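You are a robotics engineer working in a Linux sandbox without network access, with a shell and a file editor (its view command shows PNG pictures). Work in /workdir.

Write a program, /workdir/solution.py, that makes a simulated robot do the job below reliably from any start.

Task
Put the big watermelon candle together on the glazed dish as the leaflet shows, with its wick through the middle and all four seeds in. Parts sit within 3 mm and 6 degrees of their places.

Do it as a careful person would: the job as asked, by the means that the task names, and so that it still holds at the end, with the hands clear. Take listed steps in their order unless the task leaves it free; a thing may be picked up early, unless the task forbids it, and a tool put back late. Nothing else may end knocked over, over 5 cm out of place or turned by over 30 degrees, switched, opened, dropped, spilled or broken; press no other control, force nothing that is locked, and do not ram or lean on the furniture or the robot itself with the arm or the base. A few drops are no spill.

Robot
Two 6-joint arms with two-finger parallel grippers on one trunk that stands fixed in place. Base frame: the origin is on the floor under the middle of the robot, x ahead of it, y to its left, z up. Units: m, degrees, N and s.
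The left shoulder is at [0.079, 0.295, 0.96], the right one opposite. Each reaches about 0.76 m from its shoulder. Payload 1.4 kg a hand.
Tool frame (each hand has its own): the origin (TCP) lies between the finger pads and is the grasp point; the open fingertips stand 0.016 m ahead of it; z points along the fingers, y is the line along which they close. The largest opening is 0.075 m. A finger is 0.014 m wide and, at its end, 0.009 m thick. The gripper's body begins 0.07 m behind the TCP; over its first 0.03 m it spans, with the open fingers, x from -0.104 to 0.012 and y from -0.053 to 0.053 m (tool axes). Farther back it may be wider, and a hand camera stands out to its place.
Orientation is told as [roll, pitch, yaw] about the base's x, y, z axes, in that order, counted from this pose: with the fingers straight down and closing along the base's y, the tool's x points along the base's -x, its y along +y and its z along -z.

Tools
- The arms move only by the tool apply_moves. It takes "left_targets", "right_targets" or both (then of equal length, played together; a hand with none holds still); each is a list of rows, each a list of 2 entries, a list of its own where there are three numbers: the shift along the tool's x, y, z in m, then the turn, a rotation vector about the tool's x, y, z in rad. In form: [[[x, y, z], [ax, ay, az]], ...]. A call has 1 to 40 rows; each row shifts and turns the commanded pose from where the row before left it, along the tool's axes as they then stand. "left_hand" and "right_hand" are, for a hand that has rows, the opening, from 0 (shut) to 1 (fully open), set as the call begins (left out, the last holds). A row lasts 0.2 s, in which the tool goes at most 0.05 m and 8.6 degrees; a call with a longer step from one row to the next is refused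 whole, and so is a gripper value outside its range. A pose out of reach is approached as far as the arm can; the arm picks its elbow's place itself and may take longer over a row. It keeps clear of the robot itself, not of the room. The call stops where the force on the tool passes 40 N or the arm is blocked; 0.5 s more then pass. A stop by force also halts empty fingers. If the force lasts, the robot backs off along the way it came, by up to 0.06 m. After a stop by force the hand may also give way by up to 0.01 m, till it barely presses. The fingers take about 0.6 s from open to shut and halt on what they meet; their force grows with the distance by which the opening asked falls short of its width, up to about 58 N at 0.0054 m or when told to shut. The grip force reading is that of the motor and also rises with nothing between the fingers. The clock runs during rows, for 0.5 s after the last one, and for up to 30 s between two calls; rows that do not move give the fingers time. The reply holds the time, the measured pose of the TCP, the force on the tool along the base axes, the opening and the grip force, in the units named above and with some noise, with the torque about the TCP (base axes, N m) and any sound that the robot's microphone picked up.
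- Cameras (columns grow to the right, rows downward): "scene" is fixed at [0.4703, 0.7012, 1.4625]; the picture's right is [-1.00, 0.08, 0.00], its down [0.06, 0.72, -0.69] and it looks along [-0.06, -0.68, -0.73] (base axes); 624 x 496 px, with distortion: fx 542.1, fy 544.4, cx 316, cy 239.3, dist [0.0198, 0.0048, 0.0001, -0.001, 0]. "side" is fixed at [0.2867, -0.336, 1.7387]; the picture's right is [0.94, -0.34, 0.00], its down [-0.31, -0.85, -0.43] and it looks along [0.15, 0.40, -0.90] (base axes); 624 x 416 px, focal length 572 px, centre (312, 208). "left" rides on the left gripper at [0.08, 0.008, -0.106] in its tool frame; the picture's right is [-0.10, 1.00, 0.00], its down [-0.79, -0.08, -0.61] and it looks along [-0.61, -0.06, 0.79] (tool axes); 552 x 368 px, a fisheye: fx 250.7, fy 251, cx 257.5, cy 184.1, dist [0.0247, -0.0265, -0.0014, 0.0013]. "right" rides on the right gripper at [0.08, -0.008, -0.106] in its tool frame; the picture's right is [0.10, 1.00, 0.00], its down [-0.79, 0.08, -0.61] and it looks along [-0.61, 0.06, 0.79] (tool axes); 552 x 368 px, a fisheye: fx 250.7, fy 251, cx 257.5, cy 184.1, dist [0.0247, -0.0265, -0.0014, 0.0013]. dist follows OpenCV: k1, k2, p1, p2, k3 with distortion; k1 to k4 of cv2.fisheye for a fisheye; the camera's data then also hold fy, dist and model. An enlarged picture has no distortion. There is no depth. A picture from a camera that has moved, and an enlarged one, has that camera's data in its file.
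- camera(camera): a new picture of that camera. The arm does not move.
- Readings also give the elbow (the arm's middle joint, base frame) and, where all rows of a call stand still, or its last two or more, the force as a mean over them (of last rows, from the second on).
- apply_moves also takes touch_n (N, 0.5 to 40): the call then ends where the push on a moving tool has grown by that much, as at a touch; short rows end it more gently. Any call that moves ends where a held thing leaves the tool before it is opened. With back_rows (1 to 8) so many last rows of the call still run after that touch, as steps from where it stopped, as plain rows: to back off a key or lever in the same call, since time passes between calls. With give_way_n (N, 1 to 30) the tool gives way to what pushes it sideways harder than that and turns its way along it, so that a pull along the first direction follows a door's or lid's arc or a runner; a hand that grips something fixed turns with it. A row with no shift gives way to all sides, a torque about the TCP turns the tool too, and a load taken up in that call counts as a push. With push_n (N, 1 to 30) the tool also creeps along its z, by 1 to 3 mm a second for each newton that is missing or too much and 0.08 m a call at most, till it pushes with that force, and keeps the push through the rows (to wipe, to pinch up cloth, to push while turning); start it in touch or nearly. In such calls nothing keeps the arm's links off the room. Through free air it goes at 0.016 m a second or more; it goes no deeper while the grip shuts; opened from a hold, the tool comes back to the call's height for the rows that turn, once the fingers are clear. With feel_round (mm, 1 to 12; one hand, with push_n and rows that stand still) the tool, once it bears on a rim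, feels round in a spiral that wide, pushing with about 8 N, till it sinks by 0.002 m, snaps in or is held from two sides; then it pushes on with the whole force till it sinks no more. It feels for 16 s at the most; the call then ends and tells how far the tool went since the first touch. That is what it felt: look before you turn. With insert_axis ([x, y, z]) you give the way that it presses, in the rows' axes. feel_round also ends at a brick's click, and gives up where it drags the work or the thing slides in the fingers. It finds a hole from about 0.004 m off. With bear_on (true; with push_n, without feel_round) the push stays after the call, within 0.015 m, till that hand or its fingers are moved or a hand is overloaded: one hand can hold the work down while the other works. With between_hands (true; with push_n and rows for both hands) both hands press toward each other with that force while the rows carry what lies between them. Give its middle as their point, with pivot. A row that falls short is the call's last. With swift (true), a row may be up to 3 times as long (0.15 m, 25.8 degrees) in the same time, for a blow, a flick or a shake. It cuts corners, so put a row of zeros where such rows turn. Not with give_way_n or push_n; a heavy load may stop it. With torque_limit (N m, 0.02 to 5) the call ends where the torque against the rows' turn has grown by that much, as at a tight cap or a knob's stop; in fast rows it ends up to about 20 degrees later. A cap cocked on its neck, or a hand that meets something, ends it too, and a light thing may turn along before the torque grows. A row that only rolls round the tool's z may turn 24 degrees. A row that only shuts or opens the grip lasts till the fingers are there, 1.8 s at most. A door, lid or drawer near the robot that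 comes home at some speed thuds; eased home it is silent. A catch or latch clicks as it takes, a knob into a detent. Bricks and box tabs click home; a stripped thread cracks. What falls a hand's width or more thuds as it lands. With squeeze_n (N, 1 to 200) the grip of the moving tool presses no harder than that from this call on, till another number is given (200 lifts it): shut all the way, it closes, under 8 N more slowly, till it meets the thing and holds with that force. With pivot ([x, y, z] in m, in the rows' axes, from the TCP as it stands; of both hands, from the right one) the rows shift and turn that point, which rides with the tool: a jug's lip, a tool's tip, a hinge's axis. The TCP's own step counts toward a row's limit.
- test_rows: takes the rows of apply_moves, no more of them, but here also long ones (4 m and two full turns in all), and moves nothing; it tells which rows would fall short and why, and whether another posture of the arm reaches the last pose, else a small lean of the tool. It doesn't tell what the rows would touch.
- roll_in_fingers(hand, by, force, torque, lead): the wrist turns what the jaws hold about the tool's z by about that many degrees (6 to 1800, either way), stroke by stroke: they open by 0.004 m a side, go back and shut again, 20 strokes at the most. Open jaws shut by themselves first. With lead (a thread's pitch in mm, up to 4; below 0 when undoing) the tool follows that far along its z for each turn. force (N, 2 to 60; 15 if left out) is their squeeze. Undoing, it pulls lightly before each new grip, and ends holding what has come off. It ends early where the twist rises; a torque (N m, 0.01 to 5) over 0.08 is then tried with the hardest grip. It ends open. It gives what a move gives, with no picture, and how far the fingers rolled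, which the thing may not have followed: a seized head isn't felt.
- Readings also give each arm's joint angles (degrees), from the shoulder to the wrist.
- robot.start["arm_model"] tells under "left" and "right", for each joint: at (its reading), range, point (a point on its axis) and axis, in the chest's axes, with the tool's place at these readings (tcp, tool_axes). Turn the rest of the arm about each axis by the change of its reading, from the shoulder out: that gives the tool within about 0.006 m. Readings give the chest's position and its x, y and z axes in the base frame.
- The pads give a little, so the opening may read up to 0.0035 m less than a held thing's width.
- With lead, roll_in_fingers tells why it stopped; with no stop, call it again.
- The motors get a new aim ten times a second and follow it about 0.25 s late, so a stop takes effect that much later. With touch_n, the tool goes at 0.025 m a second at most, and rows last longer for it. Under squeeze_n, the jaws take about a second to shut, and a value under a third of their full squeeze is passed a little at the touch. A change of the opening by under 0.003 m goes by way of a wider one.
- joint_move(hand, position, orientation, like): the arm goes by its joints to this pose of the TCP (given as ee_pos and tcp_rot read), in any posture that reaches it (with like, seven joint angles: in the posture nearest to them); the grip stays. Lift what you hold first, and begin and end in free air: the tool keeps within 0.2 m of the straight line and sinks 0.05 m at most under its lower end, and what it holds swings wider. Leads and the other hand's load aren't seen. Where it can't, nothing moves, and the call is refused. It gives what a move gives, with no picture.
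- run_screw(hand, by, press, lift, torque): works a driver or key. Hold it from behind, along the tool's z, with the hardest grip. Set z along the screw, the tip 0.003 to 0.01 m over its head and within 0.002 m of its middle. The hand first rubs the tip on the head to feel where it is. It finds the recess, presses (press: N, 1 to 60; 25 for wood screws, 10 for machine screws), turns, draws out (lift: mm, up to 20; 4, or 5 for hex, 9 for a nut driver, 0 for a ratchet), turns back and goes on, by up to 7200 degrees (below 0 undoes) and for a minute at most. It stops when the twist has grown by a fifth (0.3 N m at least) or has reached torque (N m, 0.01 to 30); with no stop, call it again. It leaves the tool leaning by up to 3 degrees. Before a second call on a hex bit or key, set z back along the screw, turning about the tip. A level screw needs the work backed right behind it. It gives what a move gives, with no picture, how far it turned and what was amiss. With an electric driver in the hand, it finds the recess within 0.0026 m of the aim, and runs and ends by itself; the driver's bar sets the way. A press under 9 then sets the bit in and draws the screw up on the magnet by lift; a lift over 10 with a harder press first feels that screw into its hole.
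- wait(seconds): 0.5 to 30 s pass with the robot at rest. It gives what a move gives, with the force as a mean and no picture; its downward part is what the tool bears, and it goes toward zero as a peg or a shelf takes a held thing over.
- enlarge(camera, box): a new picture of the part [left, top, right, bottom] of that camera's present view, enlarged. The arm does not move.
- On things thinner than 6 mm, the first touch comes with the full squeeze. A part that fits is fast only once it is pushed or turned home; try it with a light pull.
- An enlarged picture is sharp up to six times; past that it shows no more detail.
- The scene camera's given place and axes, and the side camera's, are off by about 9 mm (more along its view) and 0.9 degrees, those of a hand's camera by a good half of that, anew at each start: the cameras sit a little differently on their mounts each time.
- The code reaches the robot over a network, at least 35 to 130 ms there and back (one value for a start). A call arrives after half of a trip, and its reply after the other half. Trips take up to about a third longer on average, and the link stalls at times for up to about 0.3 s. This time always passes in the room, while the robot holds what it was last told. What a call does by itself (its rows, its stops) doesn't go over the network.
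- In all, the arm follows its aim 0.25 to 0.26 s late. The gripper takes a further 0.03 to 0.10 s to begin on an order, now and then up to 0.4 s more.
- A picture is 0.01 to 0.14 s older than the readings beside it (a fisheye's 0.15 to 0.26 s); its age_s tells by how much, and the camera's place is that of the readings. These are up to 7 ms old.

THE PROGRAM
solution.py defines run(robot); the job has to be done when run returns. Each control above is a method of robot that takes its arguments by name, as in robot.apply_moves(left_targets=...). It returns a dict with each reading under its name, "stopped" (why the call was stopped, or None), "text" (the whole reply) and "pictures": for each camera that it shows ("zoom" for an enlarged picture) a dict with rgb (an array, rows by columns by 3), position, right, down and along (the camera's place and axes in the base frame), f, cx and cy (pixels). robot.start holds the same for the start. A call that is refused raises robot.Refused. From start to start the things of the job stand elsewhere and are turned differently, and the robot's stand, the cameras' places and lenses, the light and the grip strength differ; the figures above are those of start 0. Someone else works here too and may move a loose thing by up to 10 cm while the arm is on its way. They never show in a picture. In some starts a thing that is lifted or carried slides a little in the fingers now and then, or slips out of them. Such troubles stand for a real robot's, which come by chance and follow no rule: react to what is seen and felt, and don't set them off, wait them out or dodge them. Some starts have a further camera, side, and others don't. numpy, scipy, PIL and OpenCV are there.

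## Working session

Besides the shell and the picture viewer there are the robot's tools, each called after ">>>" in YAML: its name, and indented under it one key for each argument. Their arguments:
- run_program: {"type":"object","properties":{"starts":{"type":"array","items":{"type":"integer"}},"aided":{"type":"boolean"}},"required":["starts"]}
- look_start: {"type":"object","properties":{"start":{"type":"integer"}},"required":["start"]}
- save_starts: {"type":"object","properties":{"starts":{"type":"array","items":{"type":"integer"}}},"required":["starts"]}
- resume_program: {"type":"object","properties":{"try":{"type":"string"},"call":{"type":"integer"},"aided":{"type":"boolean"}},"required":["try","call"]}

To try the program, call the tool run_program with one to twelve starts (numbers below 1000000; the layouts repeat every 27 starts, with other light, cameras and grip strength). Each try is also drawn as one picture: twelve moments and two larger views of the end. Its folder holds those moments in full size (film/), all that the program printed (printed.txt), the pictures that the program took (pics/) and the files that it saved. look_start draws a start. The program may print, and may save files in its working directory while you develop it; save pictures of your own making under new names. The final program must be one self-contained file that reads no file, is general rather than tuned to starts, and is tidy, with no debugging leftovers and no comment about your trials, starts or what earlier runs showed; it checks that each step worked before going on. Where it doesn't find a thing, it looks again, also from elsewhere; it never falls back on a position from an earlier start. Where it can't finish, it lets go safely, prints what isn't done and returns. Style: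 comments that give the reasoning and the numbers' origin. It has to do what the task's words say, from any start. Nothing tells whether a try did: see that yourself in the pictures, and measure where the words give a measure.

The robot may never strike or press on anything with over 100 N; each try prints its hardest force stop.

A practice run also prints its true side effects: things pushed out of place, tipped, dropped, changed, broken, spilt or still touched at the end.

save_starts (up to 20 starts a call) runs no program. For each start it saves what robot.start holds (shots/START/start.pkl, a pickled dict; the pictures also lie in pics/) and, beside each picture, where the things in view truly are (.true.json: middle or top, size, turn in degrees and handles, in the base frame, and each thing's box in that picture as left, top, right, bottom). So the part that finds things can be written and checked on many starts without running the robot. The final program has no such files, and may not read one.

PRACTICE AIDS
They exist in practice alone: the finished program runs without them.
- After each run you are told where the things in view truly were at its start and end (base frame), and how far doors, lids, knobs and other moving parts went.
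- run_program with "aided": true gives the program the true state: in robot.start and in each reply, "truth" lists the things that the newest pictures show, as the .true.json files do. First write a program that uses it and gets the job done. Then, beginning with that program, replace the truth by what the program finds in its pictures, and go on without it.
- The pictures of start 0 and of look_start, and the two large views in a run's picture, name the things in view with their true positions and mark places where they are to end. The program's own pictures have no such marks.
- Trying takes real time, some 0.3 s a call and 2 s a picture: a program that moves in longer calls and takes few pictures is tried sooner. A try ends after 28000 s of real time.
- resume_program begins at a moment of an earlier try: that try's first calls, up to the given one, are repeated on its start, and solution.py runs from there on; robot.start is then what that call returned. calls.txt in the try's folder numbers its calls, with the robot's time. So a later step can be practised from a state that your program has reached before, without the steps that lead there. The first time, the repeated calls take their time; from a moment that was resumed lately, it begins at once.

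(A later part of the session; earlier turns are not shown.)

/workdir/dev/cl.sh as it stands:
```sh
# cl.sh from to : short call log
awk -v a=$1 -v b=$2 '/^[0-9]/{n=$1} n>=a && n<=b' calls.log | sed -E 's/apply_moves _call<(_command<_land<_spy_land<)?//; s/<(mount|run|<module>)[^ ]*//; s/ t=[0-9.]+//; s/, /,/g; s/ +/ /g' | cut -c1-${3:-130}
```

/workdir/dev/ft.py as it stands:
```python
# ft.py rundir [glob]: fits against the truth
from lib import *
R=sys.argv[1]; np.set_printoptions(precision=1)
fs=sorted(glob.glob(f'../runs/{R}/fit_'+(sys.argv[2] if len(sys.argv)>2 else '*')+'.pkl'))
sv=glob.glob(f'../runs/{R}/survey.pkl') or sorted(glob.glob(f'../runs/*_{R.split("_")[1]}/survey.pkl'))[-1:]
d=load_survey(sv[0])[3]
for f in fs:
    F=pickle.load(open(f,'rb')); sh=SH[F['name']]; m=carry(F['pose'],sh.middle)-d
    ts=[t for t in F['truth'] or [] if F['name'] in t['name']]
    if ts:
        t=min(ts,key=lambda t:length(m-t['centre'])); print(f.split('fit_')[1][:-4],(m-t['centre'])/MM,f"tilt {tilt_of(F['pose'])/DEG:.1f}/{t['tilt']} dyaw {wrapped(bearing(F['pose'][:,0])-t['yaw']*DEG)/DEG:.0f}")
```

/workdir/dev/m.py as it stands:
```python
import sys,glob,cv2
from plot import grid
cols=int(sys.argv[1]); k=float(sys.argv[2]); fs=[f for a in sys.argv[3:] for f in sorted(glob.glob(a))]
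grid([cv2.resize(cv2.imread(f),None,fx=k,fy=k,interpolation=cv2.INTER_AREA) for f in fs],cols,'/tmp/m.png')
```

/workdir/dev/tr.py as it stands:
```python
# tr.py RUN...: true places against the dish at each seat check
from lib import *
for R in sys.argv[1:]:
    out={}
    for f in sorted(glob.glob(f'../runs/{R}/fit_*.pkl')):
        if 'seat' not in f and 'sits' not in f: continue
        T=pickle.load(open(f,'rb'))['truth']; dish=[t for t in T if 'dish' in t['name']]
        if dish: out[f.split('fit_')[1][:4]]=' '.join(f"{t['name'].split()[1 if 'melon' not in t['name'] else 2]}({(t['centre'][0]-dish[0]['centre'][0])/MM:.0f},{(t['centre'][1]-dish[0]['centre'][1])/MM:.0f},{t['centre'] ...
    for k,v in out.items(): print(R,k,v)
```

>>> run_program:
  starts: [1,3,4,24,5,6]
  aided: true

```text
start 1: the program ran to its end; ended at 819 s after 348 calls; force stops 0; side effects: melon seed0 is still touched; picture: runs/022_start1/film.png
truly, at the start (base frame, m): wax rind shell middle [0.512, 0.333, 0.761], turned 52.0 degrees; wax pith shell middle [0.389, 0.228, 0.763], turned 1.0 degrees; short wick middle [0.447, -0.022, 0.773], turned 68.0 degrees; wax melon heart middle [0.533, 0.001, 0.766], turned 59.0 degrees; wax seed middle [0.47, -0.087, 0.747], turned -99.0 degrees; wax seed middle [0.512, -0.116, 0.747], turned 144.0 degrees; wax seed middle [0.346, -0.166, 0.747], turned 10.0 degrees; wax seed middle [0.307, -0.213, 0.747], turned -77.0 degrees; glazed candle dish middle [0.385, 0.08, 0.749], turned -90.0 degrees; melon board middle [0.435, 0.08, 0.737], turned -90.0 degrees
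truly, at the end (base frame, m): wax rind shell middle [0.384, 0.082, 0.771], turned 51.0 degrees; wax pith shell middle [0.383, 0.082, 0.78], turned 6.0 degrees; short wick middle [0.382, 0.082, 0.796], turned 75.0 degrees; wax melon heart middle [0.382, 0.083, 0.789], turned 104.0 degrees; wax seed middle [0.409, 0.06, 0.818], turned -31.0 degrees; wax seed middle [0.512, -0.116, 0.747], turned 144.0 degrees; wax seed middle [0.346, -0.166, 0.747], turned 10.0 degrees; wax seed middle [0.367, 0.092, 0.817], turned 149.0 degrees; glazed candle dish middle [0.385, 0.08, 0.749], turned -90.0 degrees; melon board middle [0.435, 0.08, 0.737], turned -90.0 degrees; melon leaflet middle [0.707, 0.096, 0.863], turned -91.0 degrees
74   short -0.7 [ 0.5 -0.5 -0.7  0.5  0.8 -0.2]
77   rind 1.00 [ 1.7  0.   0.   0.   0.  -0. ] [1.7 0. ]
84 the pith is not where it was seen
128   short 0.7 [ 0.3  0.1  0.7  0.2 -0.4  0.4]
131   pith 0.95 [ 0.2 -0.5 -0.  -0.1 -0.1  0. ] [ 0.9 -0.6]
157   short -1.1 [ 0.3  0.1 -1.1  1.1 -0.   0.1]
160   wick 0.89 [ 1.1  0.3  0.  -0.1  0.1  0. ] [1.1 0.2]
186   short 0.5 [-0.  -0.3  0.5 -1.2  1.4  0. ]
189   heart 0.87 [-0.3 -0.7 -0.  -0.2  0.   0.2] [-0.5  0.9]
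223   short -1.9 [ 0.7 -0.4 -1.9 -0.6 -0.1 -0.3]
226   seed 0.76 [0.8 0.1 0.  0.  0.1 0.9] [-17.    8.2]
242 the right arm does not reach
276   short 11.5 [ 5.6 -4.3 11.5 -0.9 -0.7  0.5]
284   short 13.8 [ 2.2 -1.8 13.8 -0.1 -0.3  0.1]
286 the left arm does not reach
338   short 6.9 [ 2.3 -1.6  6.9 -0.1  0.2 -0.4]
341 the left arm does not reach
342 there is no place to put the seed down
343 there is no place to put the seed down
344 there is no place to put the seed down
345 there is no place to put the seed down
346 there is no place to put the seed down
347 there is no place to put the seed down
348 there is no place to put the seed down
348 EXC Trouble('the seed could not be put in') at call 348 build:2130<run:2236<run:2193

start 3: the program ran to its end; ended at 1011 s after 415 calls; force stops 0; side effects: melon flesh is still touched; picture: runs/022_start3/film.png
truly, at the start (base frame, m): wax rind shell middle [0.537, 0.178, 0.761], turned -68.0 degrees; wax pith shell middle [0.325, 0.366, 0.763], turned 58.0 degrees; short wick middle [0.538, 0.264, 0.773], turned 89.0 degrees; wax melon heart middle [0.526, -0.097, 0.766], turned 51.0 degrees; wax seed middle [0.551, 0.019, 0.747], turned -163.0 degrees; wax seed middle [0.285, -0.022, 0.747], turned 118.0 degrees; wax seed middle [0.359, -0.202, 0.747], turned 20.0 degrees; wax seed middle [0.376, -0.262, 0.747], turned 167.0 degrees; glazed candle dish middle [0.385, 0.08, 0.749], turned -90.0 degrees; melon board middle [0.435, 0.08, 0.737], turned -90.0 degrees; melon leaflet middle [0.72, 0.08, 0.863], turned -90.0 degrees
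truly, at the end (base frame, m): wax rind shell middle [0.386, 0.083, 0.771], turned -73.0 degrees; wax pith shell middle [0.387, 0.084, 0.78], turned 33.0 degrees; short wick middle [0.387, 0.084, 0.796], turned -170.0 degrees; wax melon heart middle [0.387, 0.084, 0.789], turned 75.0 degrees; wax seed middle [0.334, -0.022, 0.747], turned -131.0 degrees; wax seed middle [0.285, -0.022, 0.747], turned 118.0 degrees; wax seed middle [0.359, -0.202, 0.747], turned 20.0 degrees; wax seed middle [0.316, -0.246, 0.747], turned 164.0 degrees; glazed candle dish middle [0.386, 0.081, 0.749], turned -90.0 degrees; melon board middle [0.435, 0.08, 0.737], turned -90.0 degrees; melon leaflet middle [0.72, 0.08, 0.863], turned -90.0 degrees
75   short -1.5 [-0.8  0.4 -1.5  0.4  1.2 -0.7]
78   rind 0.98 [-0.8 -1.3 -0.  -0.   0.  -0. ] [-0.8 -1.3]
106   short -0.0 [-1.6  0.9 -0.   1.7  2.8 -0.8]
109   pith 0.93 [-0.8 -0.7 -0.   0.  -0.1  0. ] [-0.9 -1.3]
136   short 1.1 [ 1.  -1.2  1.1  0.4  0.1  0.3]
139   wick 0.86 [ 0.4 -1.   0.  -0.1 -0.   0. ] [ 0.  -1.5]
168   short 4.1 [ 0.7 -0.8  4.1 -1.   0.9 -1.5]
182   short 1.2 [-1.1  0.3  1.2 -0.6  1.5 -1.9]
185   heart 0.70 [ 0.3  2.1 -0.  -0.1  0.1 -2. ] [-0.1  1.6]
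232   short 5.3 [ 0.5  1.7  5.3 -0.4 -0.  -0. ]
241   short 5.9 [ 1.   2.2  5.9 -0.4  0.4  0.6]
247   short 5.8 [ 1.7  2.   5.8 -0.3  1.1 -0.7]
248 the seed stops 6 mm short of its place
277 the left arm does not come to its aim
295 the left arm does not come to its aim
312 the left arm does not come to its aim
329 the left arm does not come to its aim
346 the left arm does not come to its aim
364 the left arm does not come to its aim
380 the left arm does not come to its aim
398 the left arm does not come to its aim
415 the left arm does not come to its aim
415 EXC Trouble('the seed could not be put in') at call 415 build:2130<run:2236<run:2193

start 4: the program ran to its end; ended at 1143 s after 412 calls; force stops 0; side effects: none; picture: runs/022_start4/film.png
truly, at the start (base frame, m): wax rind shell middle [0.539, 0.325, 0.761], turned -54.0 degrees; wax pith shell middle [0.368, 0.327, 0.763], turned 36.0 degrees; short wick middle [0.323, 0.229, 0.773], turned 36.0 degrees; wax melon heart middle [0.543, 0.181, 0.766], turned 119.0 degrees; wax seed middle [0.564, 0.116, 0.747], turned -78.0 degrees; wax seed middle [0.5, -0.028, 0.747], turned -173.0 degrees; wax seed middle [0.332, -0.149, 0.747], turned -127.0 degrees; wax seed middle [0.419, -0.217, 0.747], turned 6.0 degrees; glazed candle dish middle [0.385, 0.08, 0.749], turned -90.0 degrees; melon board middle [0.435, 0.08, 0.737], turned -90.0 degrees
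truly, at the end (base frame, m): wax rind shell middle [0.386, 0.079, 0.771], turned -54.0 degrees; wax pith shell middle [0.386, 0.078, 0.78], turned 36.0 degrees; short wick middle [0.385, 0.077, 0.796], turned 30.0 degrees; wax melon heart middle [0.385, 0.077, 0.789], turned -77.0 degrees; wax seed middle [0.396, 0.093, 0.819], turned 59.0 degrees; wax seed middle [0.462, -0.07, 0.747], turned -164.0 degrees; wax seed middle [0.332, -0.149, 0.747], turned -127.0 degrees; wax seed middle [0.419, -0.217, 0.747], turned 6.0 degrees; glazed candle dish middle [0.385, 0.08, 0.749], turned -90.0 degrees; melon board middle [0.435, 0.08, 0.737], turned -90.0 degrees; melon leaflet middle [0.72, 0.08, 0.863], turned -90.0 degrees
73   short -1.6 [-0.3  0.6 -1.6  0.7  2.1 -0.8]
76   rind 0.99 [ 1.5 -0.5  0.   0.  -0.  -0. ] [ 1.5 -0.5]
96   short 0.0 [ 0.2 -0.1  0.   0.3  2.6 -0.5]
99   pith 0.87 [ 0.1 -1.3 -0.  -0.   0.   0. ] [ 0.6 -1.8]
125   short -0.9 [-1.   0.4 -0.9 -0.1  1.1 -0. ]
128   wick 0.92 [-1.2  0.2 -0.1  0.1 -0.   0. ] [-0.9 -0.6]
150   short -0.1 [-0.5  0.1 -0.1  0.3  1.2 -0.2]
153   heart 0.69 [-0.  -1.1 -0.   0.1 -0.1 -0.3] [ 0.6 -2.4]
205   short 3.2 [-0.  -0.3  3.2  0.6  1.6 -0.6]
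208   seed 0.32 [-3.4 -5.6 -0.   0.  -0.   0.5] [6.3 7.9]
212   seed 0.60 [ 1.5  0.7  0.  -0.1  0.   4.2] [11.5 13.7]
214   seed 0.48 [ 0.9  2.  -0.   0.  -0.  12.2] [11.3 15.1]
214 the seed is not seen in its place
236 there is no free way for the left arm
258 there is no free way for the left arm
280 there is no free way for the left arm
302 there is no free way for the left arm
324 there is no free way for the left arm
346 there is no free way for the left arm
368 there is no free way for the left arm
390 there is no free way for the left arm
412 there is no free way for the left arm
412 EXC Trouble('the seed could not be put in') at call 412 build:2130<run:2236<run:2193

start 24: the program ran to its end; ended at 1491 s after 576 calls; force stops 0; side effects: none; picture: runs/022_start24/film.png
truly, at the start (base frame, m): wax rind shell middle [0.491, 0.224, 0.761], turned 28.0 degrees; wax pith shell middle [0.313, 0.291, 0.763], turned 169.0 degrees; short wick middle [0.452, 0.129, 0.773], turned -53.0 degrees; wax melon heart middle [0.487, -0.081, 0.766], turned -24.0 degrees; wax seed middle [0.442, 0.025, 0.747], turned -28.0 degrees; wax seed middle [0.285, -0.022, 0.747], turned -130.0 degrees; wax seed middle [0.403, -0.186, 0.747], turned -60.0 degrees; wax seed middle [0.346, -0.206, 0.747], turned -34.0 degrees; glazed candle dish middle [0.335, 0.13, 0.749], turned -90.0 degrees; melon board middle [0.385, 0.13, 0.737], turned -90.0 degrees; melon leaflet middle [0.666, 0.144, 0.863], turned -91.0 degrees
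truly, at the end (base frame, m): wax rind shell middle [0.336, 0.129, 0.771], turned 166.0 degrees; wax pith shell middle [0.337, 0.13, 0.78], turned 166.0 degrees; short wick middle [0.336, 0.13, 0.796], turned -50.0 degrees; wax melon heart middle [0.336, 0.13, 0.789], turned 4.0 degrees; wax seed middle [0.348, 0.117, 0.819], turned -47.0 degrees; wax seed middle [0.322, 0.141, 0.817], turned 140.0 degrees; wax seed middle [0.323, 0.116, 0.817], turned -130.0 degrees; wax seed middle [0.346, -0.206, 0.747], turned -34.0 degrees; glazed candle dish middle [0.335, 0.13, 0.749], turned -90.0 degrees; melon board middle [0.385, 0.13, 0.737], turned -90.0 degrees; melon leaflet middle [0.666, 0.144, 0.863], turned -91.0 degrees
73   short 0.2 [-0.5  0.5  0.2  0.3  0.2  0.6]
76   rind 0.95 [-1.3  0.2  0.1 -0.1  0.  -0. ] [-1.3  0.2]
104   short 0.9 [ 1.3 -0.3  0.9  0.9  2.1 -0.2]
107   pith 0.95 [-0.4  0.5 -0.   0.1  0.1  0. ] [ 0.9 -1.1]
139   short -1.2 [-0.3 -0.3 -1.2  0.3  0.4 -0.9]
142   wick 0.91 [-0.5  0.4 -0.1 -0.1  0.1  0. ] [-0.3  0.2]
172   short 0.2 [-0.5 -1.   0.2 -1.5  1.4 -0. ]
175   heart 0.82 [ 0.  -1.2 -0.  -0.1  0.  -0.1] [0.3 0.1]
209   short -0.1 [-0.2 -0.3 -0.1 -0.6  0.3 -0.8]
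212   seed 0.95 [-0.3  0.5  0.  -0.   0.1  0.6] [-11.4 -12.4]
235   short -1.5 [-1.4 -0.1 -1.5  1.   1.4  0. ]
238   seed 0.92 [ 0.4 -0.8  0.  -0.1  0.1 -0.4] [-12.4  10.5]
262   short 2.2 [ 1.5 -0.5  2.2  0.2  0.7 -1. ]
265   seed 0.40 [-4.1  2.8 -0.1  0.  -0.  -0.1] [11.7 -8.1]
269   seed 0.45 [-0.9  4.4 -0.   0.  -0.  -0. ] [13.9 -7.6]
271   seed 0.55 [-1.5 -1.1 -0.  -0.   0.  -9.8] [ 12.8 -13.9]
271 the seed is not seen in its place
333 there is no free way for the right arm
396 there is no free way for the right arm
459 there is no free way for the right arm
491 the seed is not where it was seen
508 the seed is not where it was seen
525 the seed is not where it was seen
542 the seed is not where it was seen
559 the seed is not where it was seen
576 the seed is not where it was seen
576 EXC Trouble('the seed could not be put in') at call 576 build:2130<run:2236<run:2193

start 5: the program ran to its end; ended at 673 s after 287 calls; force stops 0; side effects: melon flesh is still touched; melon seed1 is still touched; picture: runs/022_start5/film.png
truly, at the start (base frame, m): wax rind shell middle [0.51, 0.216, 0.761], turned 3.0 degrees; wax pith shell middle [0.387, 0.236, 0.763], turned 0.0 degrees; short wick middle [0.582, 0.214, 0.773], turned -8.0 degrees; wax melon heart middle [0.566, 0.111, 0.766], turned -135.0 degrees; wax seed middle [0.571, 0.023, 0.747], turned -77.0 degrees; wax seed middle [0.361, -0.15, 0.747], turned -23.0 degrees; wax seed middle [0.455, -0.281, 0.747], turned -70.0 degrees; wax seed middle [0.426, -0.348, 0.747], turned 97.0 degrees; glazed candle dish middle [0.435, -0.02, 0.749], turned -90.0 degrees; melon board middle [0.485, -0.02, 0.737], turned -90.0 degrees
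truly, at the end (base frame, m): wax rind shell middle [0.437, -0.021, 0.771], turned -102.0 degrees; wax pith shell middle [0.437, -0.022, 0.78], turned 62.0 degrees; short wick middle [0.437, -0.022, 0.796], turned 116.0 degrees; wax melon heart middle [0.438, -0.022, 0.789], turned -178.0 degrees; wax seed middle [0.571, 0.023, 0.747], turned -77.0 degrees; wax seed middle [0.423, -0.008, 0.82], turned 145.0 degrees; wax seed middle [0.455, -0.281, 0.747], turned -70.0 degrees; wax seed middle [0.45, -0.009, 0.817], turned 45.0 degrees; glazed candle dish middle [0.435, -0.02, 0.749], turned -90.0 degrees; melon board middle [0.485, -0.02, 0.737], turned -90.0 degrees; melon leaflet middle [0.756, -0.034, 0.863], turned -91.0 degrees
75   short -1.0 [ 1.1 -0.1 -1.   0.8  0.8 -0.4]
78   rind 0.97 [ 0.8 -0.5 -0.   0.1  0.   0. ] [ 0.8 -0.5]
97   short -0.1 [ 1.1 -0.6 -0.1 -0.3  0.1 -0.4]
100   pith 0.91 [ 0.6 -0.4 -0.   0.1 -0.2 -0. ] [ 0.9 -0.1]
123 the left arm does not follow its command
163   short -0.6 [ 0.1  0.7 -0.6 -0.2  0.4 -0. ]
166   wick 0.82 [-0.   0.3  0.   0.  -0.   0. ] [0.  0.4]
191   short 0.3 [-0.4  0.1  0.3  1.1  1.2  0.1]
194   heart 0.73 [-0.3  0.4 -0.   0.   0.1 -0.9] [ 0. -1.]
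234   short 0.8 [-0.5 -0.2  0.8  0.2  0.2 -0.7]
237   seed 0.69 [ 0.1  0.4  0.  -0.   0.  -1.6] [12.9 10.8]
260   short 10.9 [ 0.5  0.5 10.9  0.1 -0.2 -0.5]
269 the right arm does not come to its aim
271 there is no place to put the seed down
273 there is no place to put the seed down
275 there is no place to put the seed down
277 there is no place to put the seed down
279 there is no place to put the seed down
281 there is no place to put the seed down
283 there is no place to put the seed down
285 there is no place to put the seed down
287 there is no place to put the seed down
287 EXC Trouble('the seed could not be put in') at call 287 build:2130<run:2236<run:2193

start 6: the program ran to its end; ended at 847 s after 359 calls; force stops 0; side effects: melon seed0 is still touched; picture: runs/022_start6/film.png
truly, at the start (base frame, m): wax rind shell middle [0.546, 0.11, 0.761], turned 94.0 degrees; wax pith shell middle [0.321, 0.257, 0.763], turned -14.0 degrees; short wick middle [0.498, 0.256, 0.773], turned -112.0 degrees; wax melon heart middle [0.286, -0.227, 0.766], turned -70.0 degrees; wax seed middle [0.44, -0.182, 0.747], turned 172.0 degrees; wax seed middle [0.551, -0.216, 0.747], turned -92.0 degrees; wax seed middle [0.484, -0.313, 0.747], turned 172.0 degrees; wax seed middle [0.48, -0.427, 0.738], turned 7.0 degrees; glazed candle dish middle [0.385, -0.02, 0.749], turned -90.0 degrees; melon board middle [0.435, -0.02, 0.737], turned -90.0 degrees
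truly, at the end (base frame, m): wax rind shell middle [0.386, -0.018, 0.771], turned 96.0 degrees; wax pith shell middle [0.387, -0.017, 0.78], turned -8.0 degrees; short wick middle [0.387, -0.017, 0.796], turned -73.0 degrees; wax melon heart middle [0.387, -0.017, 0.789], turned 91.0 degrees; wax seed middle [0.408, -0.035, 0.823], turned -50.0 degrees; wax seed middle [0.551, -0.216, 0.747], turned -92.0 degrees; wax seed middle [0.47, -0.236, 0.747], turned -168.0 degrees; wax seed middle [0.4, -0.005, 0.818], turned 46.0 degrees; glazed candle dish middle [0.385, -0.02, 0.749], turned -90.0 degrees; melon board middle [0.435, -0.02, 0.737], turned -90.0 degrees; melon leaflet middle [0.723, 0.008, 0.863], turned -87.0 degrees
72   short -0.7 [ 0.1 -0.2 -0.7  0.7  0.8 -0.2]
75   rind 1.00 [ 0.7 -0.7  0.  -0.  -0.  -0. ] [ 0.7 -0.7]
97   short 0.1 [-0.2  0.2  0.1  1.9  1.9 -0.3]
100   pith 0.94 [ 0.4 -0.7 -0.  -0.  -0.1 -0. ] [ 0.4 -0.9]
128   short -0.7 [ 0.5 -0.5 -0.7 -0.3 -0.2  0.4]
131   wick 0.87 [ 1.4  0.1 -0.1 -0.1  0.   0. ] [1.4 0.1]
155   short 0.2 [ 0.2 -0.3  0.2 -0.5  0.8  0.2]
158   heart 0.77 [ 0.  -0.9 -0.  -0.1  0.   0.2] [-0.1 -0.6]
219   short 1.0 [ 1.2  0.6  1.   0.4  1.4 -0.7]
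222   seed 0.73 [ 0.5  0.2  0.  -0.   0.   0.2] [15.2 10.4]
242   short 5.0 [ 1.   0.8  5.  -0.   0.3  0.5]
248   short 5.4 [ 2.1  2.1  5.4  1.  -1.   0.4]
256   short 5.6 [ 1.5  1.   5.6  0.5  0.2 -1.5]
257 the seed stops 6 mm short of its place
291   short 5.9 [ 1.1  2.1  5.9 -0.1  0.   0.4]
302   short 2.3 [ 0.5  0.7  2.3 -0.3  0.9 -1.2]
305   seed 0.58 [ -1.2  -1.1   0.    0.   -0.1 -16.7] [ 11.2 -13.9]
309   seed 0.40 [-1.7  4.  -0.  -0.  -0.   0.9] [11.2 -9.2]
311   seed 0.99 [-2.6 -0.8 -0.  -0.  -0.1  6.2] [  9.9 -14.7]
311 the seed sits 2.7 mm off its place
345 the right arm does not come to its aim
347 there is no place to put the seed down
349 there is no place to put the seed down
351 there is no place to put the seed down
353 there is no place to put the seed down
355 there is no place to put the seed down
357 there is no place to put the seed down
359 there is no place to put the seed down
359 EXC Trouble('the seed could not be put in') at call 359 build:2130<run:2236<run:2193
```

```bash
cd /workdir/dev; export OMP_NUM_THREADS=1; python3 tr.py 022_start1 022_start3 022_start4 022_start5 022_start6 022_start24 | cut -c1-220; for s in 1 3; do python3 ft.py 022_start$s '*seed*' | cut -c1-90| head -40; done
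```

```text
022_start1 0077 rind(2,0,771,t0)
022_start1 0131 rind(2,0,771,t0) pith(1,-1,780,t0)
022_start1 0160 rind(2,0,771,t0) pith(1,-1,780,t0) wick(1,0,796,t0)
022_start1 0189 rind(2,0,771,t0) pith(0,1,780,t0) wick(0,2,796,t0) heart(0,1,789,t0)
022_start1 0226 rind(2,0,771,t0) pith(0,0,780,t0) wick(0,-1,796,t0) heart(0,-1,789,t0) seed(-15,8,817,t0)
022_start3 0078 rind(-1,-1,771,t0)
022_start3 0109 rind(-1,-1,771,t0) pith(-1,-1,780,t0)
022_start3 0139 rind(-1,-1,771,t0) pith(-1,-1,780,t0) wick(0,-1,796,t0)
022_start3 0185 rind(1,1,771,t0) pith(1,2,780,t0) wick(1,2,796,t0) heart(0,2,789,t0)
022_start4 0076 rind(1,-1,771,t0)
022_start4 0099 rind(1,-1,771,t0) pith(1,-2,780,t0)
022_start4 0128 rind(1,-1,771,t0) pith(1,-2,780,t0) wick(-1,-1,796,t0)
022_start4 0153 rind(1,-1,771,t0) pith(1,-2,780,t0) wick(0,-3,796,t0) heart(0,-3,789,t0)
022_start4 0208 rind(1,-1,771,t0) pith(1,-2,780,t0) wick(0,-3,796,t0) heart(0,-3,789,t0) seed(11,13,819,t20)
022_start4 0212 rind(1,-1,771,t0) pith(1,-2,780,t0) wick(0,-3,796,t0) heart(0,-3,789,t0) seed(11,13,819,t20)
022_start4 0214 rind(1,-1,771,t0) pith(1,-2,780,t0) wick(0,-3,796,t0) heart(0,-3,789,t0) seed(11,13,819,t20)
022_start5 0078 rind(1,-1,771,t0)
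022_start5 0100 rind(1,-1,771,t0) pith(1,0,780,t0)
022_start5 0166 rind(1,-1,771,t0) pith(1,0,780,t0) wick(0,0,796,t0)
022_start5 0194 rind(1,-1,771,t0) pith(1,-2,780,t0) wick(0,-2,796,t0) heart(0,-2,789,t0)
022_start5 0237 rind(1,-1,771,t0) pith(1,-1,780,t0) wick(0,-2,796,t0) heart(0,-2,789,t0) seed(13,12,817,t0)
022_start6 0075 rind(1,-1,771,t0)
022_start6 0100 rind(1,-1,771,t0) pith(0,-1,780,t0)
022_start6 0131 rind(1,-1,771,t0) pith(0,-1,780,t0) wick(2,0,796,t0)
022_start6 0158 rind(1,-1,771,t0) pith(0,-1,780,t0) wick(-1,0,796,t0) heart(0,0,789,t0)
022_start6 0222 rind(1,-1,771,t0) pith(1,0,780,t0) wick(0,0,796,t0) heart(1,0,789,t0) seed(16,11,817,t0)
022_start6 0305 rind(1,0,771,t0) pith(2,1,780,t0) wick(2,1,796,t0) heart(2,1,789,t0) seed(12,-14,818,t19) seed(17,12,817,t0)
022_start6 0309 rind(1,0,771,t0) pith(2,1,780,t0) wick(2,1,796,t0) heart(2,1,789,t0) seed(12,-14,818,t19) seed(17,12,817,t0)
022_start6 0311 rind(1,0,771,t0) pith(2,1,780,t0) wick(2,1,796,t0) heart(2,1,789,t0) seed(12,-14,818,t19) seed(17,12,817,t0)
022_start24 0076 rind(-1,0,771,t0)
022_start24 0107 rind(1,-1,771,t0) pith(1,-1,780,t0)
022_start24 0142 rind(1,-1,771,t0) pith(1,-1,780,t0) wick(0,0,796,t0)
022_start24 0175 rind(1,-1,771,t0) pith(1,1,780,t0) wick(1,1,796,t0) heart(1,0,789,t0)
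022_start24 0212 rind(1,-1,771,t0) pith(1,1,780,t0) wick(1,1,796,t0) heart(1,0,789,t0) seed(-11,-14,817,t0)
022_start24 0238 rind(1,-1,771,t0) pith(1,0,780,t0) wick(1,0,796,t0) heart(1,0,789,t0) seed(-13,11,817,t0) seed(-11,-14,817,t0)
022_start24 0265 rind(1,-1,771,t0) pith(2,0,780,t0) wick(1,0,796,t0) heart(1,0,789,t0) seed(13,-13,819,t30) seed(-13,11,817,t0) seed(-12,-14,817,t0)
022_start24 0269 rind(1,-1,771,t0) pith(2,0,780,t0) wick(1,0,796,t0) heart(1,0,789,t0) seed(13,-13,819,t30) seed(-13,11,817,t0) seed(-12,-14,817,t0)
022_start24 0271 rind(1,-1,771,t0) pith(2,0,780,t0) wick(1,0,796,t0) heart(1,0,789,t0) seed(13,-13,819,t30) seed(-13,11,817,t0) seed(-12,-14,817,t0)
0195_0183_seed_recognise [-0.1  0.3 -0. ] tilt 0.5/0 dyaw 180
0198_0244_seed_recognise [-0.4  0.1  0. ] tilt 0.8/0 dyaw 180
0201_0305_seed_recognise [-0.5  0.8  0. ] tilt 0.8/0 dyaw 179
0204_0366_seed_recognise [ 0.4  1.1 -0. ] tilt 0.5/0 dyaw -180
0210_0368_seed__refit [ 0.7  0.2 -0.1] tilt 0.3/0 dyaw -180
0212_0369_seed__refit [ 0.5  0.8 -0.2] tilt 0.4/0 dyaw -180
0212_0370_seed__refit [ 0.6  0.7 -0.3] tilt 0.5/0 dyaw -180
0212_0371_seed__refit [ 0.5  0.9 -0.1] tilt 0.3/0 dyaw -180
0212_0372_seed__refit [ 0.5  0.8 -0.2] tilt 0.4/0 dyaw -179
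0212_0373_seed__refit [ 0.5  0.7 -0.4] tilt 0.4/0 dyaw -180
0215_0374_seed__check_held [1.5 0.5 0.5] tilt 10.8/1 dyaw -177
0215_0375_seed__check_held [-1.1  3.3  4.8] tilt 12.7/1 dyaw 173
0219_0376_seed__check_held [ 2.  -0.2  5.2] tilt 5.1/6 dyaw 171
0219_0377_seed__check_held [ 1.2 -0.5 -5.8] tilt 16.6/6 dyaw 170
0226_0381_seed_seated_pose [-2.   0.2 -0.1] tilt 0.1/0 dyaw -180
0233_0383_seed__refit [-0.2  0.  -0.1] tilt 0.5/0 dyaw 180
0235_0384_seed__refit [ 0.4  0.1 -0.1] tilt 0.6/0 dyaw 180
0238_0385_seed__check_held [ 0.3  1.  -1.1] tilt 5.6/1 dyaw -179
0242_0386_seed__check_held [-1.7  1.4 -1.2] tilt 11.3/5 dyaw -176
0257_0400_seed_recognise [-0.  -0.5  0. ] tilt 0.5/0 dyaw -180
0265_0402_seed__refit [ 1.   0.5 -0. ] tilt 0.4/0 dyaw 180
0267_0403_seed__refit [ 0.7  1.  -0.1] tilt 0.7/0 dyaw 179
0270_0404_seed__check_held [ 0.4 -0.   0.2] tilt 0.5/1 dyaw 179
0270_0405_seed__check_held [-0.9  0.7  1.9] tilt 10.8/1 dyaw 178
0274_0406_seed__check_held [-0.1  1.  -0. ] tilt 0.3/0 dyaw 179
0274_0407_seed__check_held [-6.   5.7  9.1] tilt 23.2/0 dyaw -175
0279_0409_seed__check_held [-4.9  6.9  6.1] tilt 4.9/23 dyaw -178
0279_0410_seed__check_held [-3.3  5.4  4.4] tilt 31.1/23 dyaw -172
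0286_0412_seed__check_held [-2.4  3.   7.9] tilt 5.1/11 dyaw -173
0286_0413_seed__check_held [-7.7  9.2  2.6] tilt 16.9/11 dyaw -168
0300_0475_seed_recognise [-7.   9.   0.9] tilt 16.9/0 dyaw -168
0303_0536_seed_recognise [-7.   9.   0.9] tilt 16.9/0 dyaw -168
0314_0553_seed_recognise [-0.3  0.5 -0. ] tilt 0.7/0 dyaw -179
0320_0555_seed__refit [-0.4  1.3 -0. ] tilt 0.6/0 dyaw 180
0320_0556_seed__refit [-0.4  1.3 -0. ] tilt 0.5/0 dyaw 180
0320_0557_seed__refit [-0.5  1.4 -0. ] tilt 0.5/0 dyaw 180
0322_0558_seed__refit [-0.6  1.3  0.1] tilt 0.5/0 dyaw 179
0325_0559_seed__check_held [ 1.1 -0.   0.4] tilt 0.9/0 dyaw 177
0325_0560_seed__check_held [ 1.  -0.1  0.5] tilt 6.4/0 dyaw 178
0329_0561_seed__check_held [-1.   1.3  0.9] tilt 8.6/6 dyaw 178
0191_0097_seed_recognise [ 1.4 -0.6 -0. ] tilt 0.9/0 dyaw -180
0194_0158_seed_recognise [ 0.6  1.1 -0. ] tilt 0.6/0 dyaw -179
0197_0219_seed_recognise [ 16.2 -59.2   0. ] tilt 0.0/0 dyaw -20
0200_0280_seed_recognise [ 16.2 -59.2   0. ] tilt 0.0/0 dyaw -20
0211_0345_seed_recognise [ 1.4  1.6 -0. ] tilt 0.9/0 dyaw 180
0214_0358_seed_recognise [-0.5 -0.6  0.2] tilt 0.4/0 dyaw -179
0220_0360_seed__refit [-0.5  0.5  0.2] tilt 0.2/0 dyaw -179
0222_0361_seed__refit [-0.1  0.1  0.5] tilt 0.5/0 dyaw -179
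0225_0362_seed__check_held [0.4 0.2 0.9] tilt 1.0/0 dyaw 179
0229_0363_seed__check_held [-1.1 -1.4  1. ] tilt 3.2/3 dyaw 178
0235_0365_seed__check_held [-0.2 -0.1  0.9] tilt 0.7/1 dyaw 178
0244_0367_seed__check_held [-0.2 -0.   0.9] tilt 0.9/1 dyaw 179
0262_0429_seed_recognise [ 0.1  1.1 -0. ] tilt 0.4/0 dyaw 180
0270_0431_seed__refit [ 0.6  0.6 -0.1] tilt 0.5/0 dyaw -180
0287_0433_seed__refit [ 0.9  0.2 -0.1] tilt 0.6/0 dyaw 180
0304_0435_seed__refit [ 0.3  0.1 -0.1] tilt 0.6/0 dyaw 180
0321_0437_seed__refit [ 0.8  0.7 -0.1] tilt 0.5/0 dyaw 180
0338_0439_seed__refit [ 1.   0.2 -0.2] tilt 0.9/0 dyaw 180
0356_0441_seed__refit [ 0.7  0.2 -0.2] tilt 1.0/0 dyaw 180
0373_0443_seed__refit [ 0.6  0.7 -0.2] tilt 1.1/0 dyaw 179
0390_0445_seed__refit [ 0.6  0.5 -0.2] tilt 1.2/0 dyaw 180
0407_0447_seed__refit [ 1.3  1.1 -0.3] tilt 1.4/0 dyaw 179
```

```bash
cd /workdir/dev; export OMP_NUM_THREADS=1; python3 m.py 5 .58 '../runs/022_start1/fit_02[1-8]*seed__[cr]*.jpg'
```

```text
(no output)
```

View /tmp/m.png

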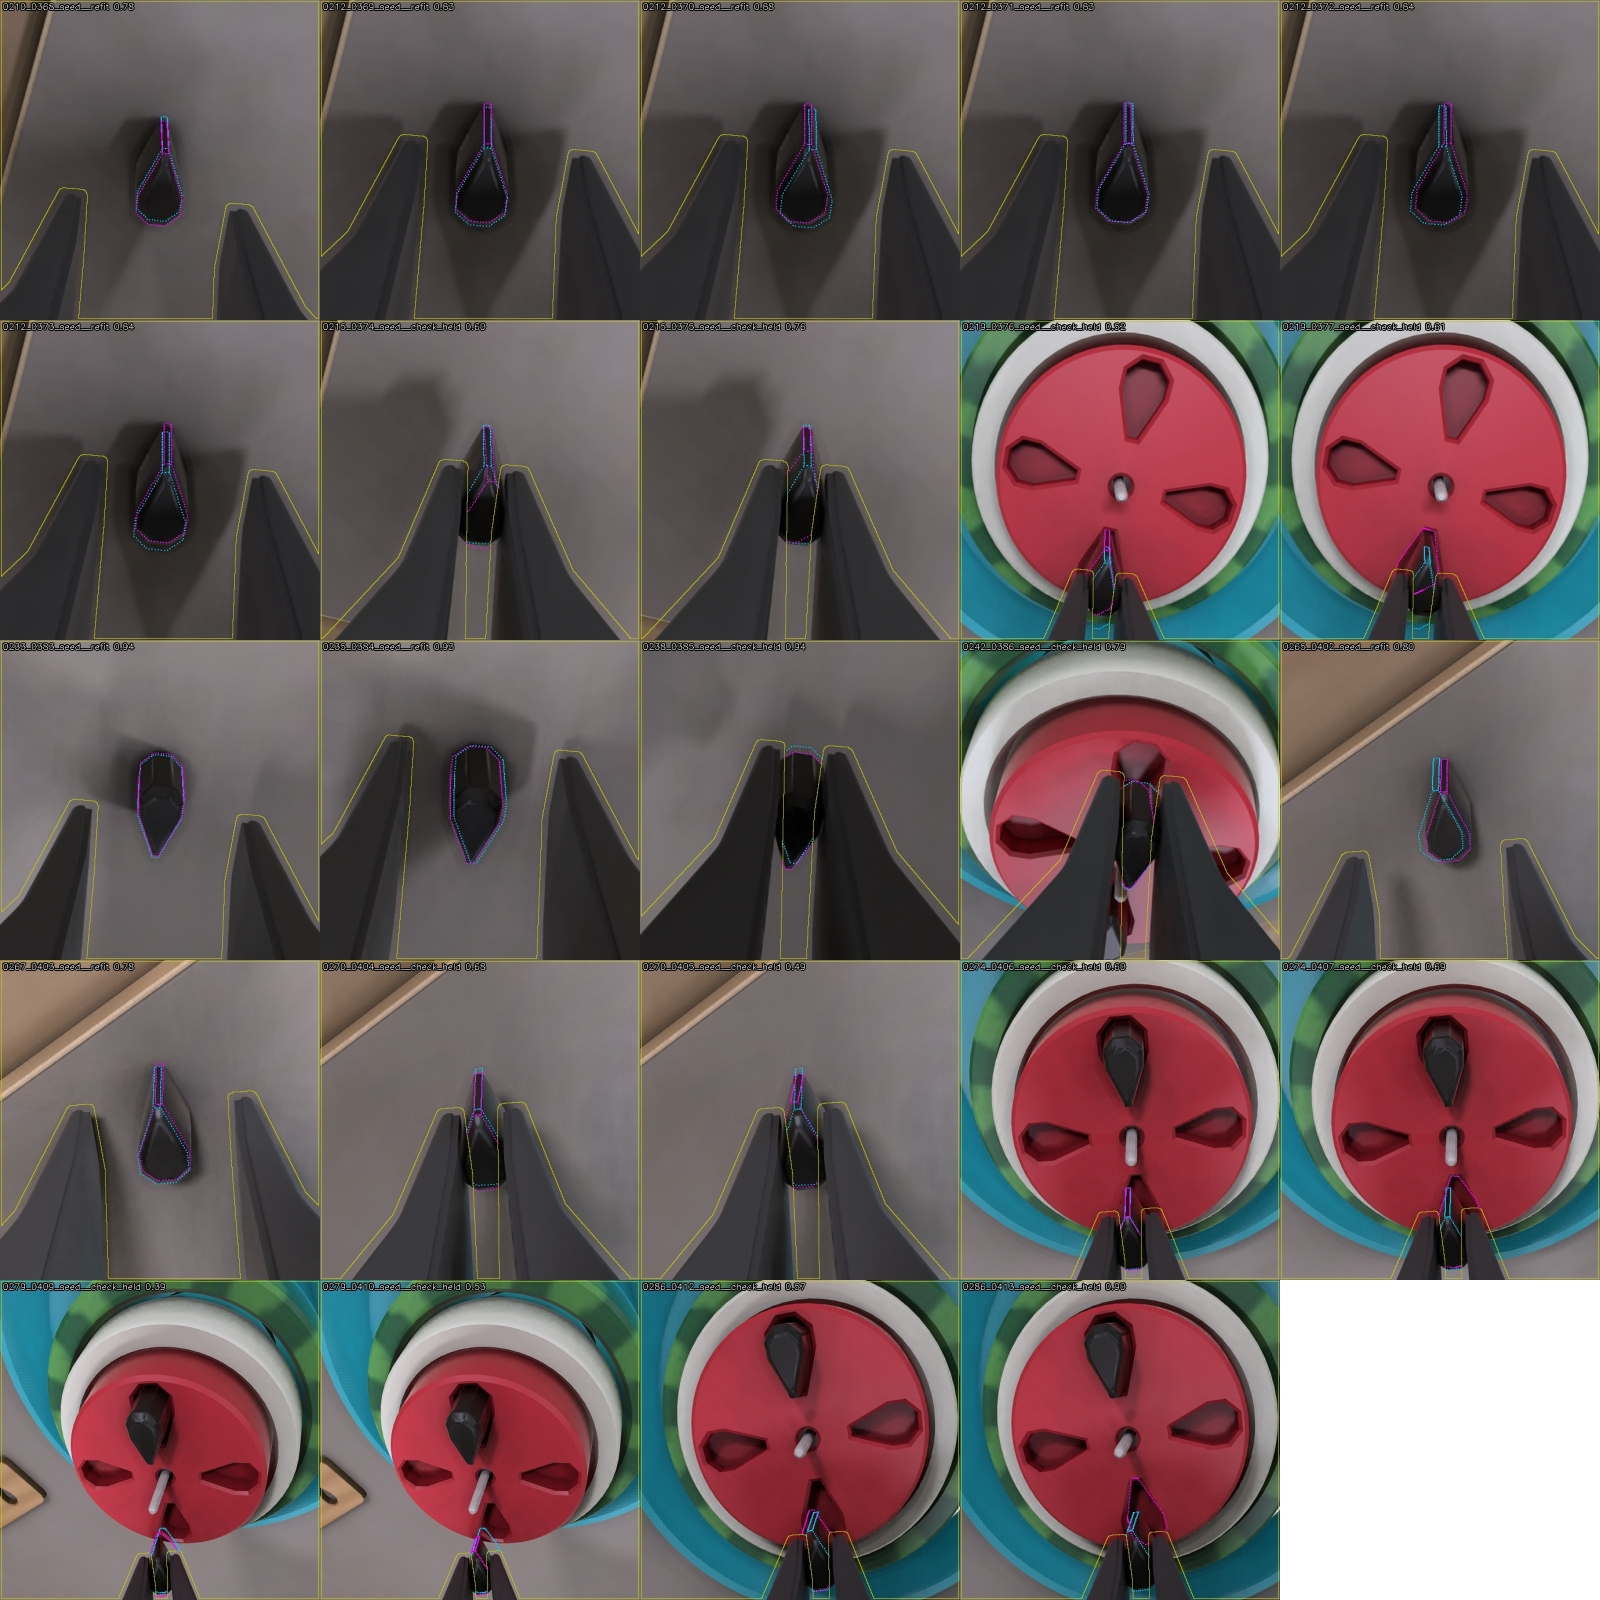

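```bash
cd /workdir/runs/022_start3; sh ../../dev/cl.sh 225 250 150 | grep -v enlarge; cd ../../dev;  python3 m.py 4 .7 '../runs/022_start3/fit_02[2-4][459]*.jpg' '../runs/022_start4/fit_020*seed*.jpg' '../runs/022_start4/fit_021*seed_se*.jpg'
```

```text
226 glide<_travel right n=10 p=[0.5448,0.0219,0.8818] F=[6.2,3.9,0.6] w=0.007 g=33.2 
 turn -0.1 -4.7 -12.0 16.6 0.0 0.1 miss -0.06 -0.01 -0.55 -0.03 0.25 0.18 mm [1.9 1.3 3.4]
227 glide<_travel right n=15 p=[0.3655,0.0709,0.8807] F=[-1.3,-2.1,-0.7] w=0.007 g=33.5 
 turn 15.3 -27.0 47.1 -21.4 8.8 14.2 miss -0.04 -0.09 0.16 -0.49 -0.04 -0.12 mm [1. 0.7 0.6]
228 glide<_travel right n=8 p=[0.3644,0.0714,0.8548] F=[0.3,0.0,-0.4] w=0.007 g=33.1 
 turn 0.1 2.2 2.8 -4.6 0.0 0.1 miss -0.01 0.08 -0.15 -0.02 0.20 0.12 mm [0.2 0.9 0.3]
230 step<settle right n=19 p=[0.3641,0.0697,0.8557] F=[1.8,1.2,-0.4] w=0.007 g=33.2 
 turn 0.0 -2.1 4.9 -6.0 0.0 0.7 miss -0.08 -0.09 -0.19 0.28 0.06 0.34 mm [ 0.7 -0.3 1.3]
231 step<reaches right n=12 p=[0.3645,0.0717,0.8468] F=[-1.2,-0.8,0.1] w=0.007 g=33.5 
 turn 0.0 1.8 0.0 -1.1 0.0 -0.4 miss 0.06 -0.46 0.07 -0.13 -0.02 -0.25 mm [0.1 1.2 3.5]
232 press<_lower right n=10 p=[0.3641,0.0717,0.8461] F=[-2.8,-3.9,2.0] w=0.007 g=32.9 
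 turn 0.0 1.1 0.0 0.0 0.0 0.0 miss 0.04 -1.02 0.01 0.01 -0.03 -0.03 mm [1.1 1.7 8.1]
== short 5.3 [ 0.5 1.7 5.3 -0.4 -0. -0. ]
233 step<rise right n=10 p=[0.3642,0.0721,0.8549] F=[0.2,0.2,0.1] w=0.007 g=33.1 
 turn 0.0 -1.2 0.0 0.8 0.0 0.2 miss 0.04 0.01 -0.14 -0.07 -0.05 -0.19 mm [0.4 1. 0.8]
234 step<settle right n=12 p=[0.3645,0.0709,0.8546] F=[-0.9,-1.3,-1.2] w=0.007 g=33.4 
 turn 0.0 0.0 0.0 0.7 -0.7 0.0 miss -0.04 -0.07 0.13 -0.60 0.11 -0.04 mm [1.1 1.3 0.9]
236 step<reaches right n=12 p=[0.3649,0.0712,0.8461] F=[-0.7,-1.0,1.4] w=0.007 g=33.0 
 turn 0.0 1.6 0.0 -1.2 0.0 -0.8 miss -0.13 -0.40 0.05 0.34 0.09 -0.14 mm [ 0. -1. 2.3]
237 step<reaches right n=9 p=[0.364,0.0712,0.8526] F=[0.9,0.8,1.1] w=0.007 g=32.7 
 turn 0.0 -0.7 0.0 0.5 0.4 0.8 miss 0.06 -0.18 -0.10 0.23 -0.18 -0.07 mm [0. 0.1 1.5]
238 step<reaches right n=11 p=[0.3648,0.0716,0.847] F=[-0.4,-1.0,1.7] w=0.007 g=33.5 
 turn 0.0 1.3 0.0 -1.0 0.0 -0.8 miss -0.13 -0.51 0.06 0.31 0.08 0.07 mm [ 0.4 -1. 3.2]
239 step<reaches right n=9 p=[0.3642,0.0721,0.8539] F=[0.1,-0.4,0.1] w=0.007 g=33.6 
 turn 0.0 -0.6 0.0 0.5 0.3 0.8 miss -0.03 -0.30 -0.06 0.01 0.28 -0.05 mm [0.1 1. 2.8]
240 step<reaches right n=11 p=[0.3651,0.0737,0.8476] F=[0.3,0.5,0.9] w=0.007 g=33.2 
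 turn 0.0 1.5 0.0 -0.9 0.0 0.5 miss 0.10 -0.45 0.01 -0.11 -0.04 -0.04 mm [0.2 1.4 3.8]
241 press<_lower right n=10 p=[0.3651,0.0739,0.8472] F=[-1.4,-0.4,1.7] w=0.007 g=33.1 
 turn 0.0 1.1 0.0 0.0 0.0 0.0 miss 0.02 -1.03 -0.01 -0.06 -0.01 -0.01 mm [1.5 1.9 8.5]
== short 5.9 [ 1. 2.2 5.9 -0.4 0.4 0.6]
242 step<rise right n=10 p=[0.3654,0.0747,0.8558] F=[1.0,0.5,0.1] w=0.007 g=33.1 
 turn 0.0 -1.1 0.0 0.7 0.0 0.1 miss 0.05 -0.08 0.02 -0.38 -0.04 -0.13 mm [0.7 1.4 1.3]
243 step<settle right n=13 p=[0.3632,0.0719,0.8538] F=[-0.3,0.2,-0.8] w=0.007 g=33.0 
 turn 0.0 0.0 0.0 0.9 -0.7 -0.7 miss 0.05 0.07 -0.13 0.19 0.10 -0.19 mm [-0.8 0.5 -0.2]
245 step<settle right n=12 p=[0.3648,0.0708,0.8539] F=[1.0,1.1,0.8] w=0.007 g=33.4 
 turn 0.0 0.0 0.0 0.0 -0.7 -0.7 miss -0.12 -0.02 0.02 -0.06 0.03 -0.19 mm [ 0.7 -0.4 0.2]
246 step<reaches right n=11 p=[0.3665,0.0731,0.8476] F=[-0.2,-0.9,1.4] w=0.007 g=33.0 
 turn 0.0 1.5 0.0 -1.1 0.0 -0.5 miss -0.03 -0.42 0.06 -0.29 -0.02 -0.24 mm [1.2 1.1 3.6]
247 press<_lower right n=10 p=[0.3661,0.0736,0.8471] F=[-2.5,-3.6,2.2] w=0.007 g=33.2 
 turn 0.0 1.1 0.0 0.0 0.0 0.0 miss 0.07 -1.02 0.00 -0.08 0.02 0.02 mm [1.1 2.2 8.4]
== short 5.8 [ 1.7 2. 5.8 -0.3 1.1 -0.7]
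248 step<rise right n=10 p=[0.365,0.0731,0.8539] F=[1.2,1.2,0.6] w=0.007 g=33.0 
 turn 0.0 -1.1 0.0 0.7 0.0 0.2 miss 0.07 0.13 -0.17 0.30 -0.04 -0.24 mm [-0.8 0.1 -0.6]
== the seed stops 6 mm short of its place
249 joint_move take_aim<recover<_spy_recover<build 
250 joint_move take_aim<recover<_spy_recover<build 
```

View /tmp/m.png

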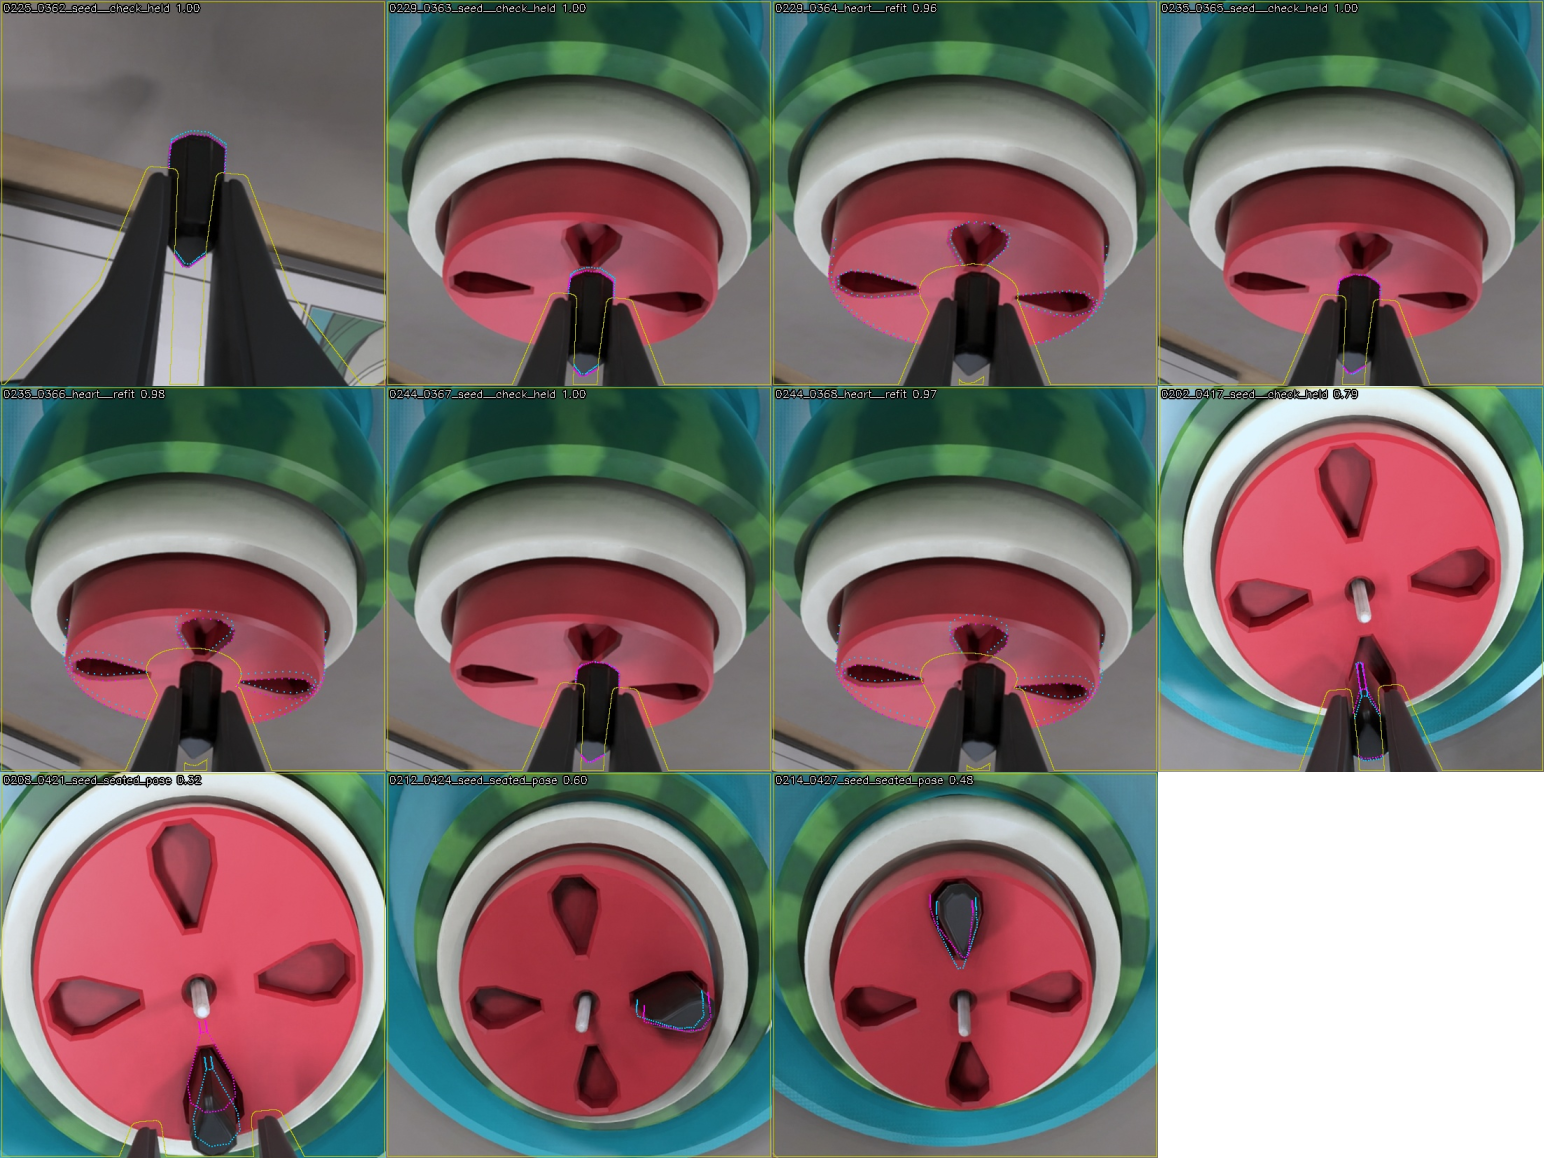

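```bash
ls /workdir/runs/022_start24/ | grep -v '^fit_\|^ck_'; ls /workdir/runs/022_start24/film
```

```text
calls.log
calls.txt
film
film.png
fits.log
lands.pkl
pics
printed.txt
solution.py
survey.pkl
00_0s.png
01_42s.png
02_91s.png
03_170s.png
04_237s.png
05_334s.png
06_528s.png
07_737s.png
08_966s.png
09_1141s.png
10_1336s.png
11_1491s.png
```

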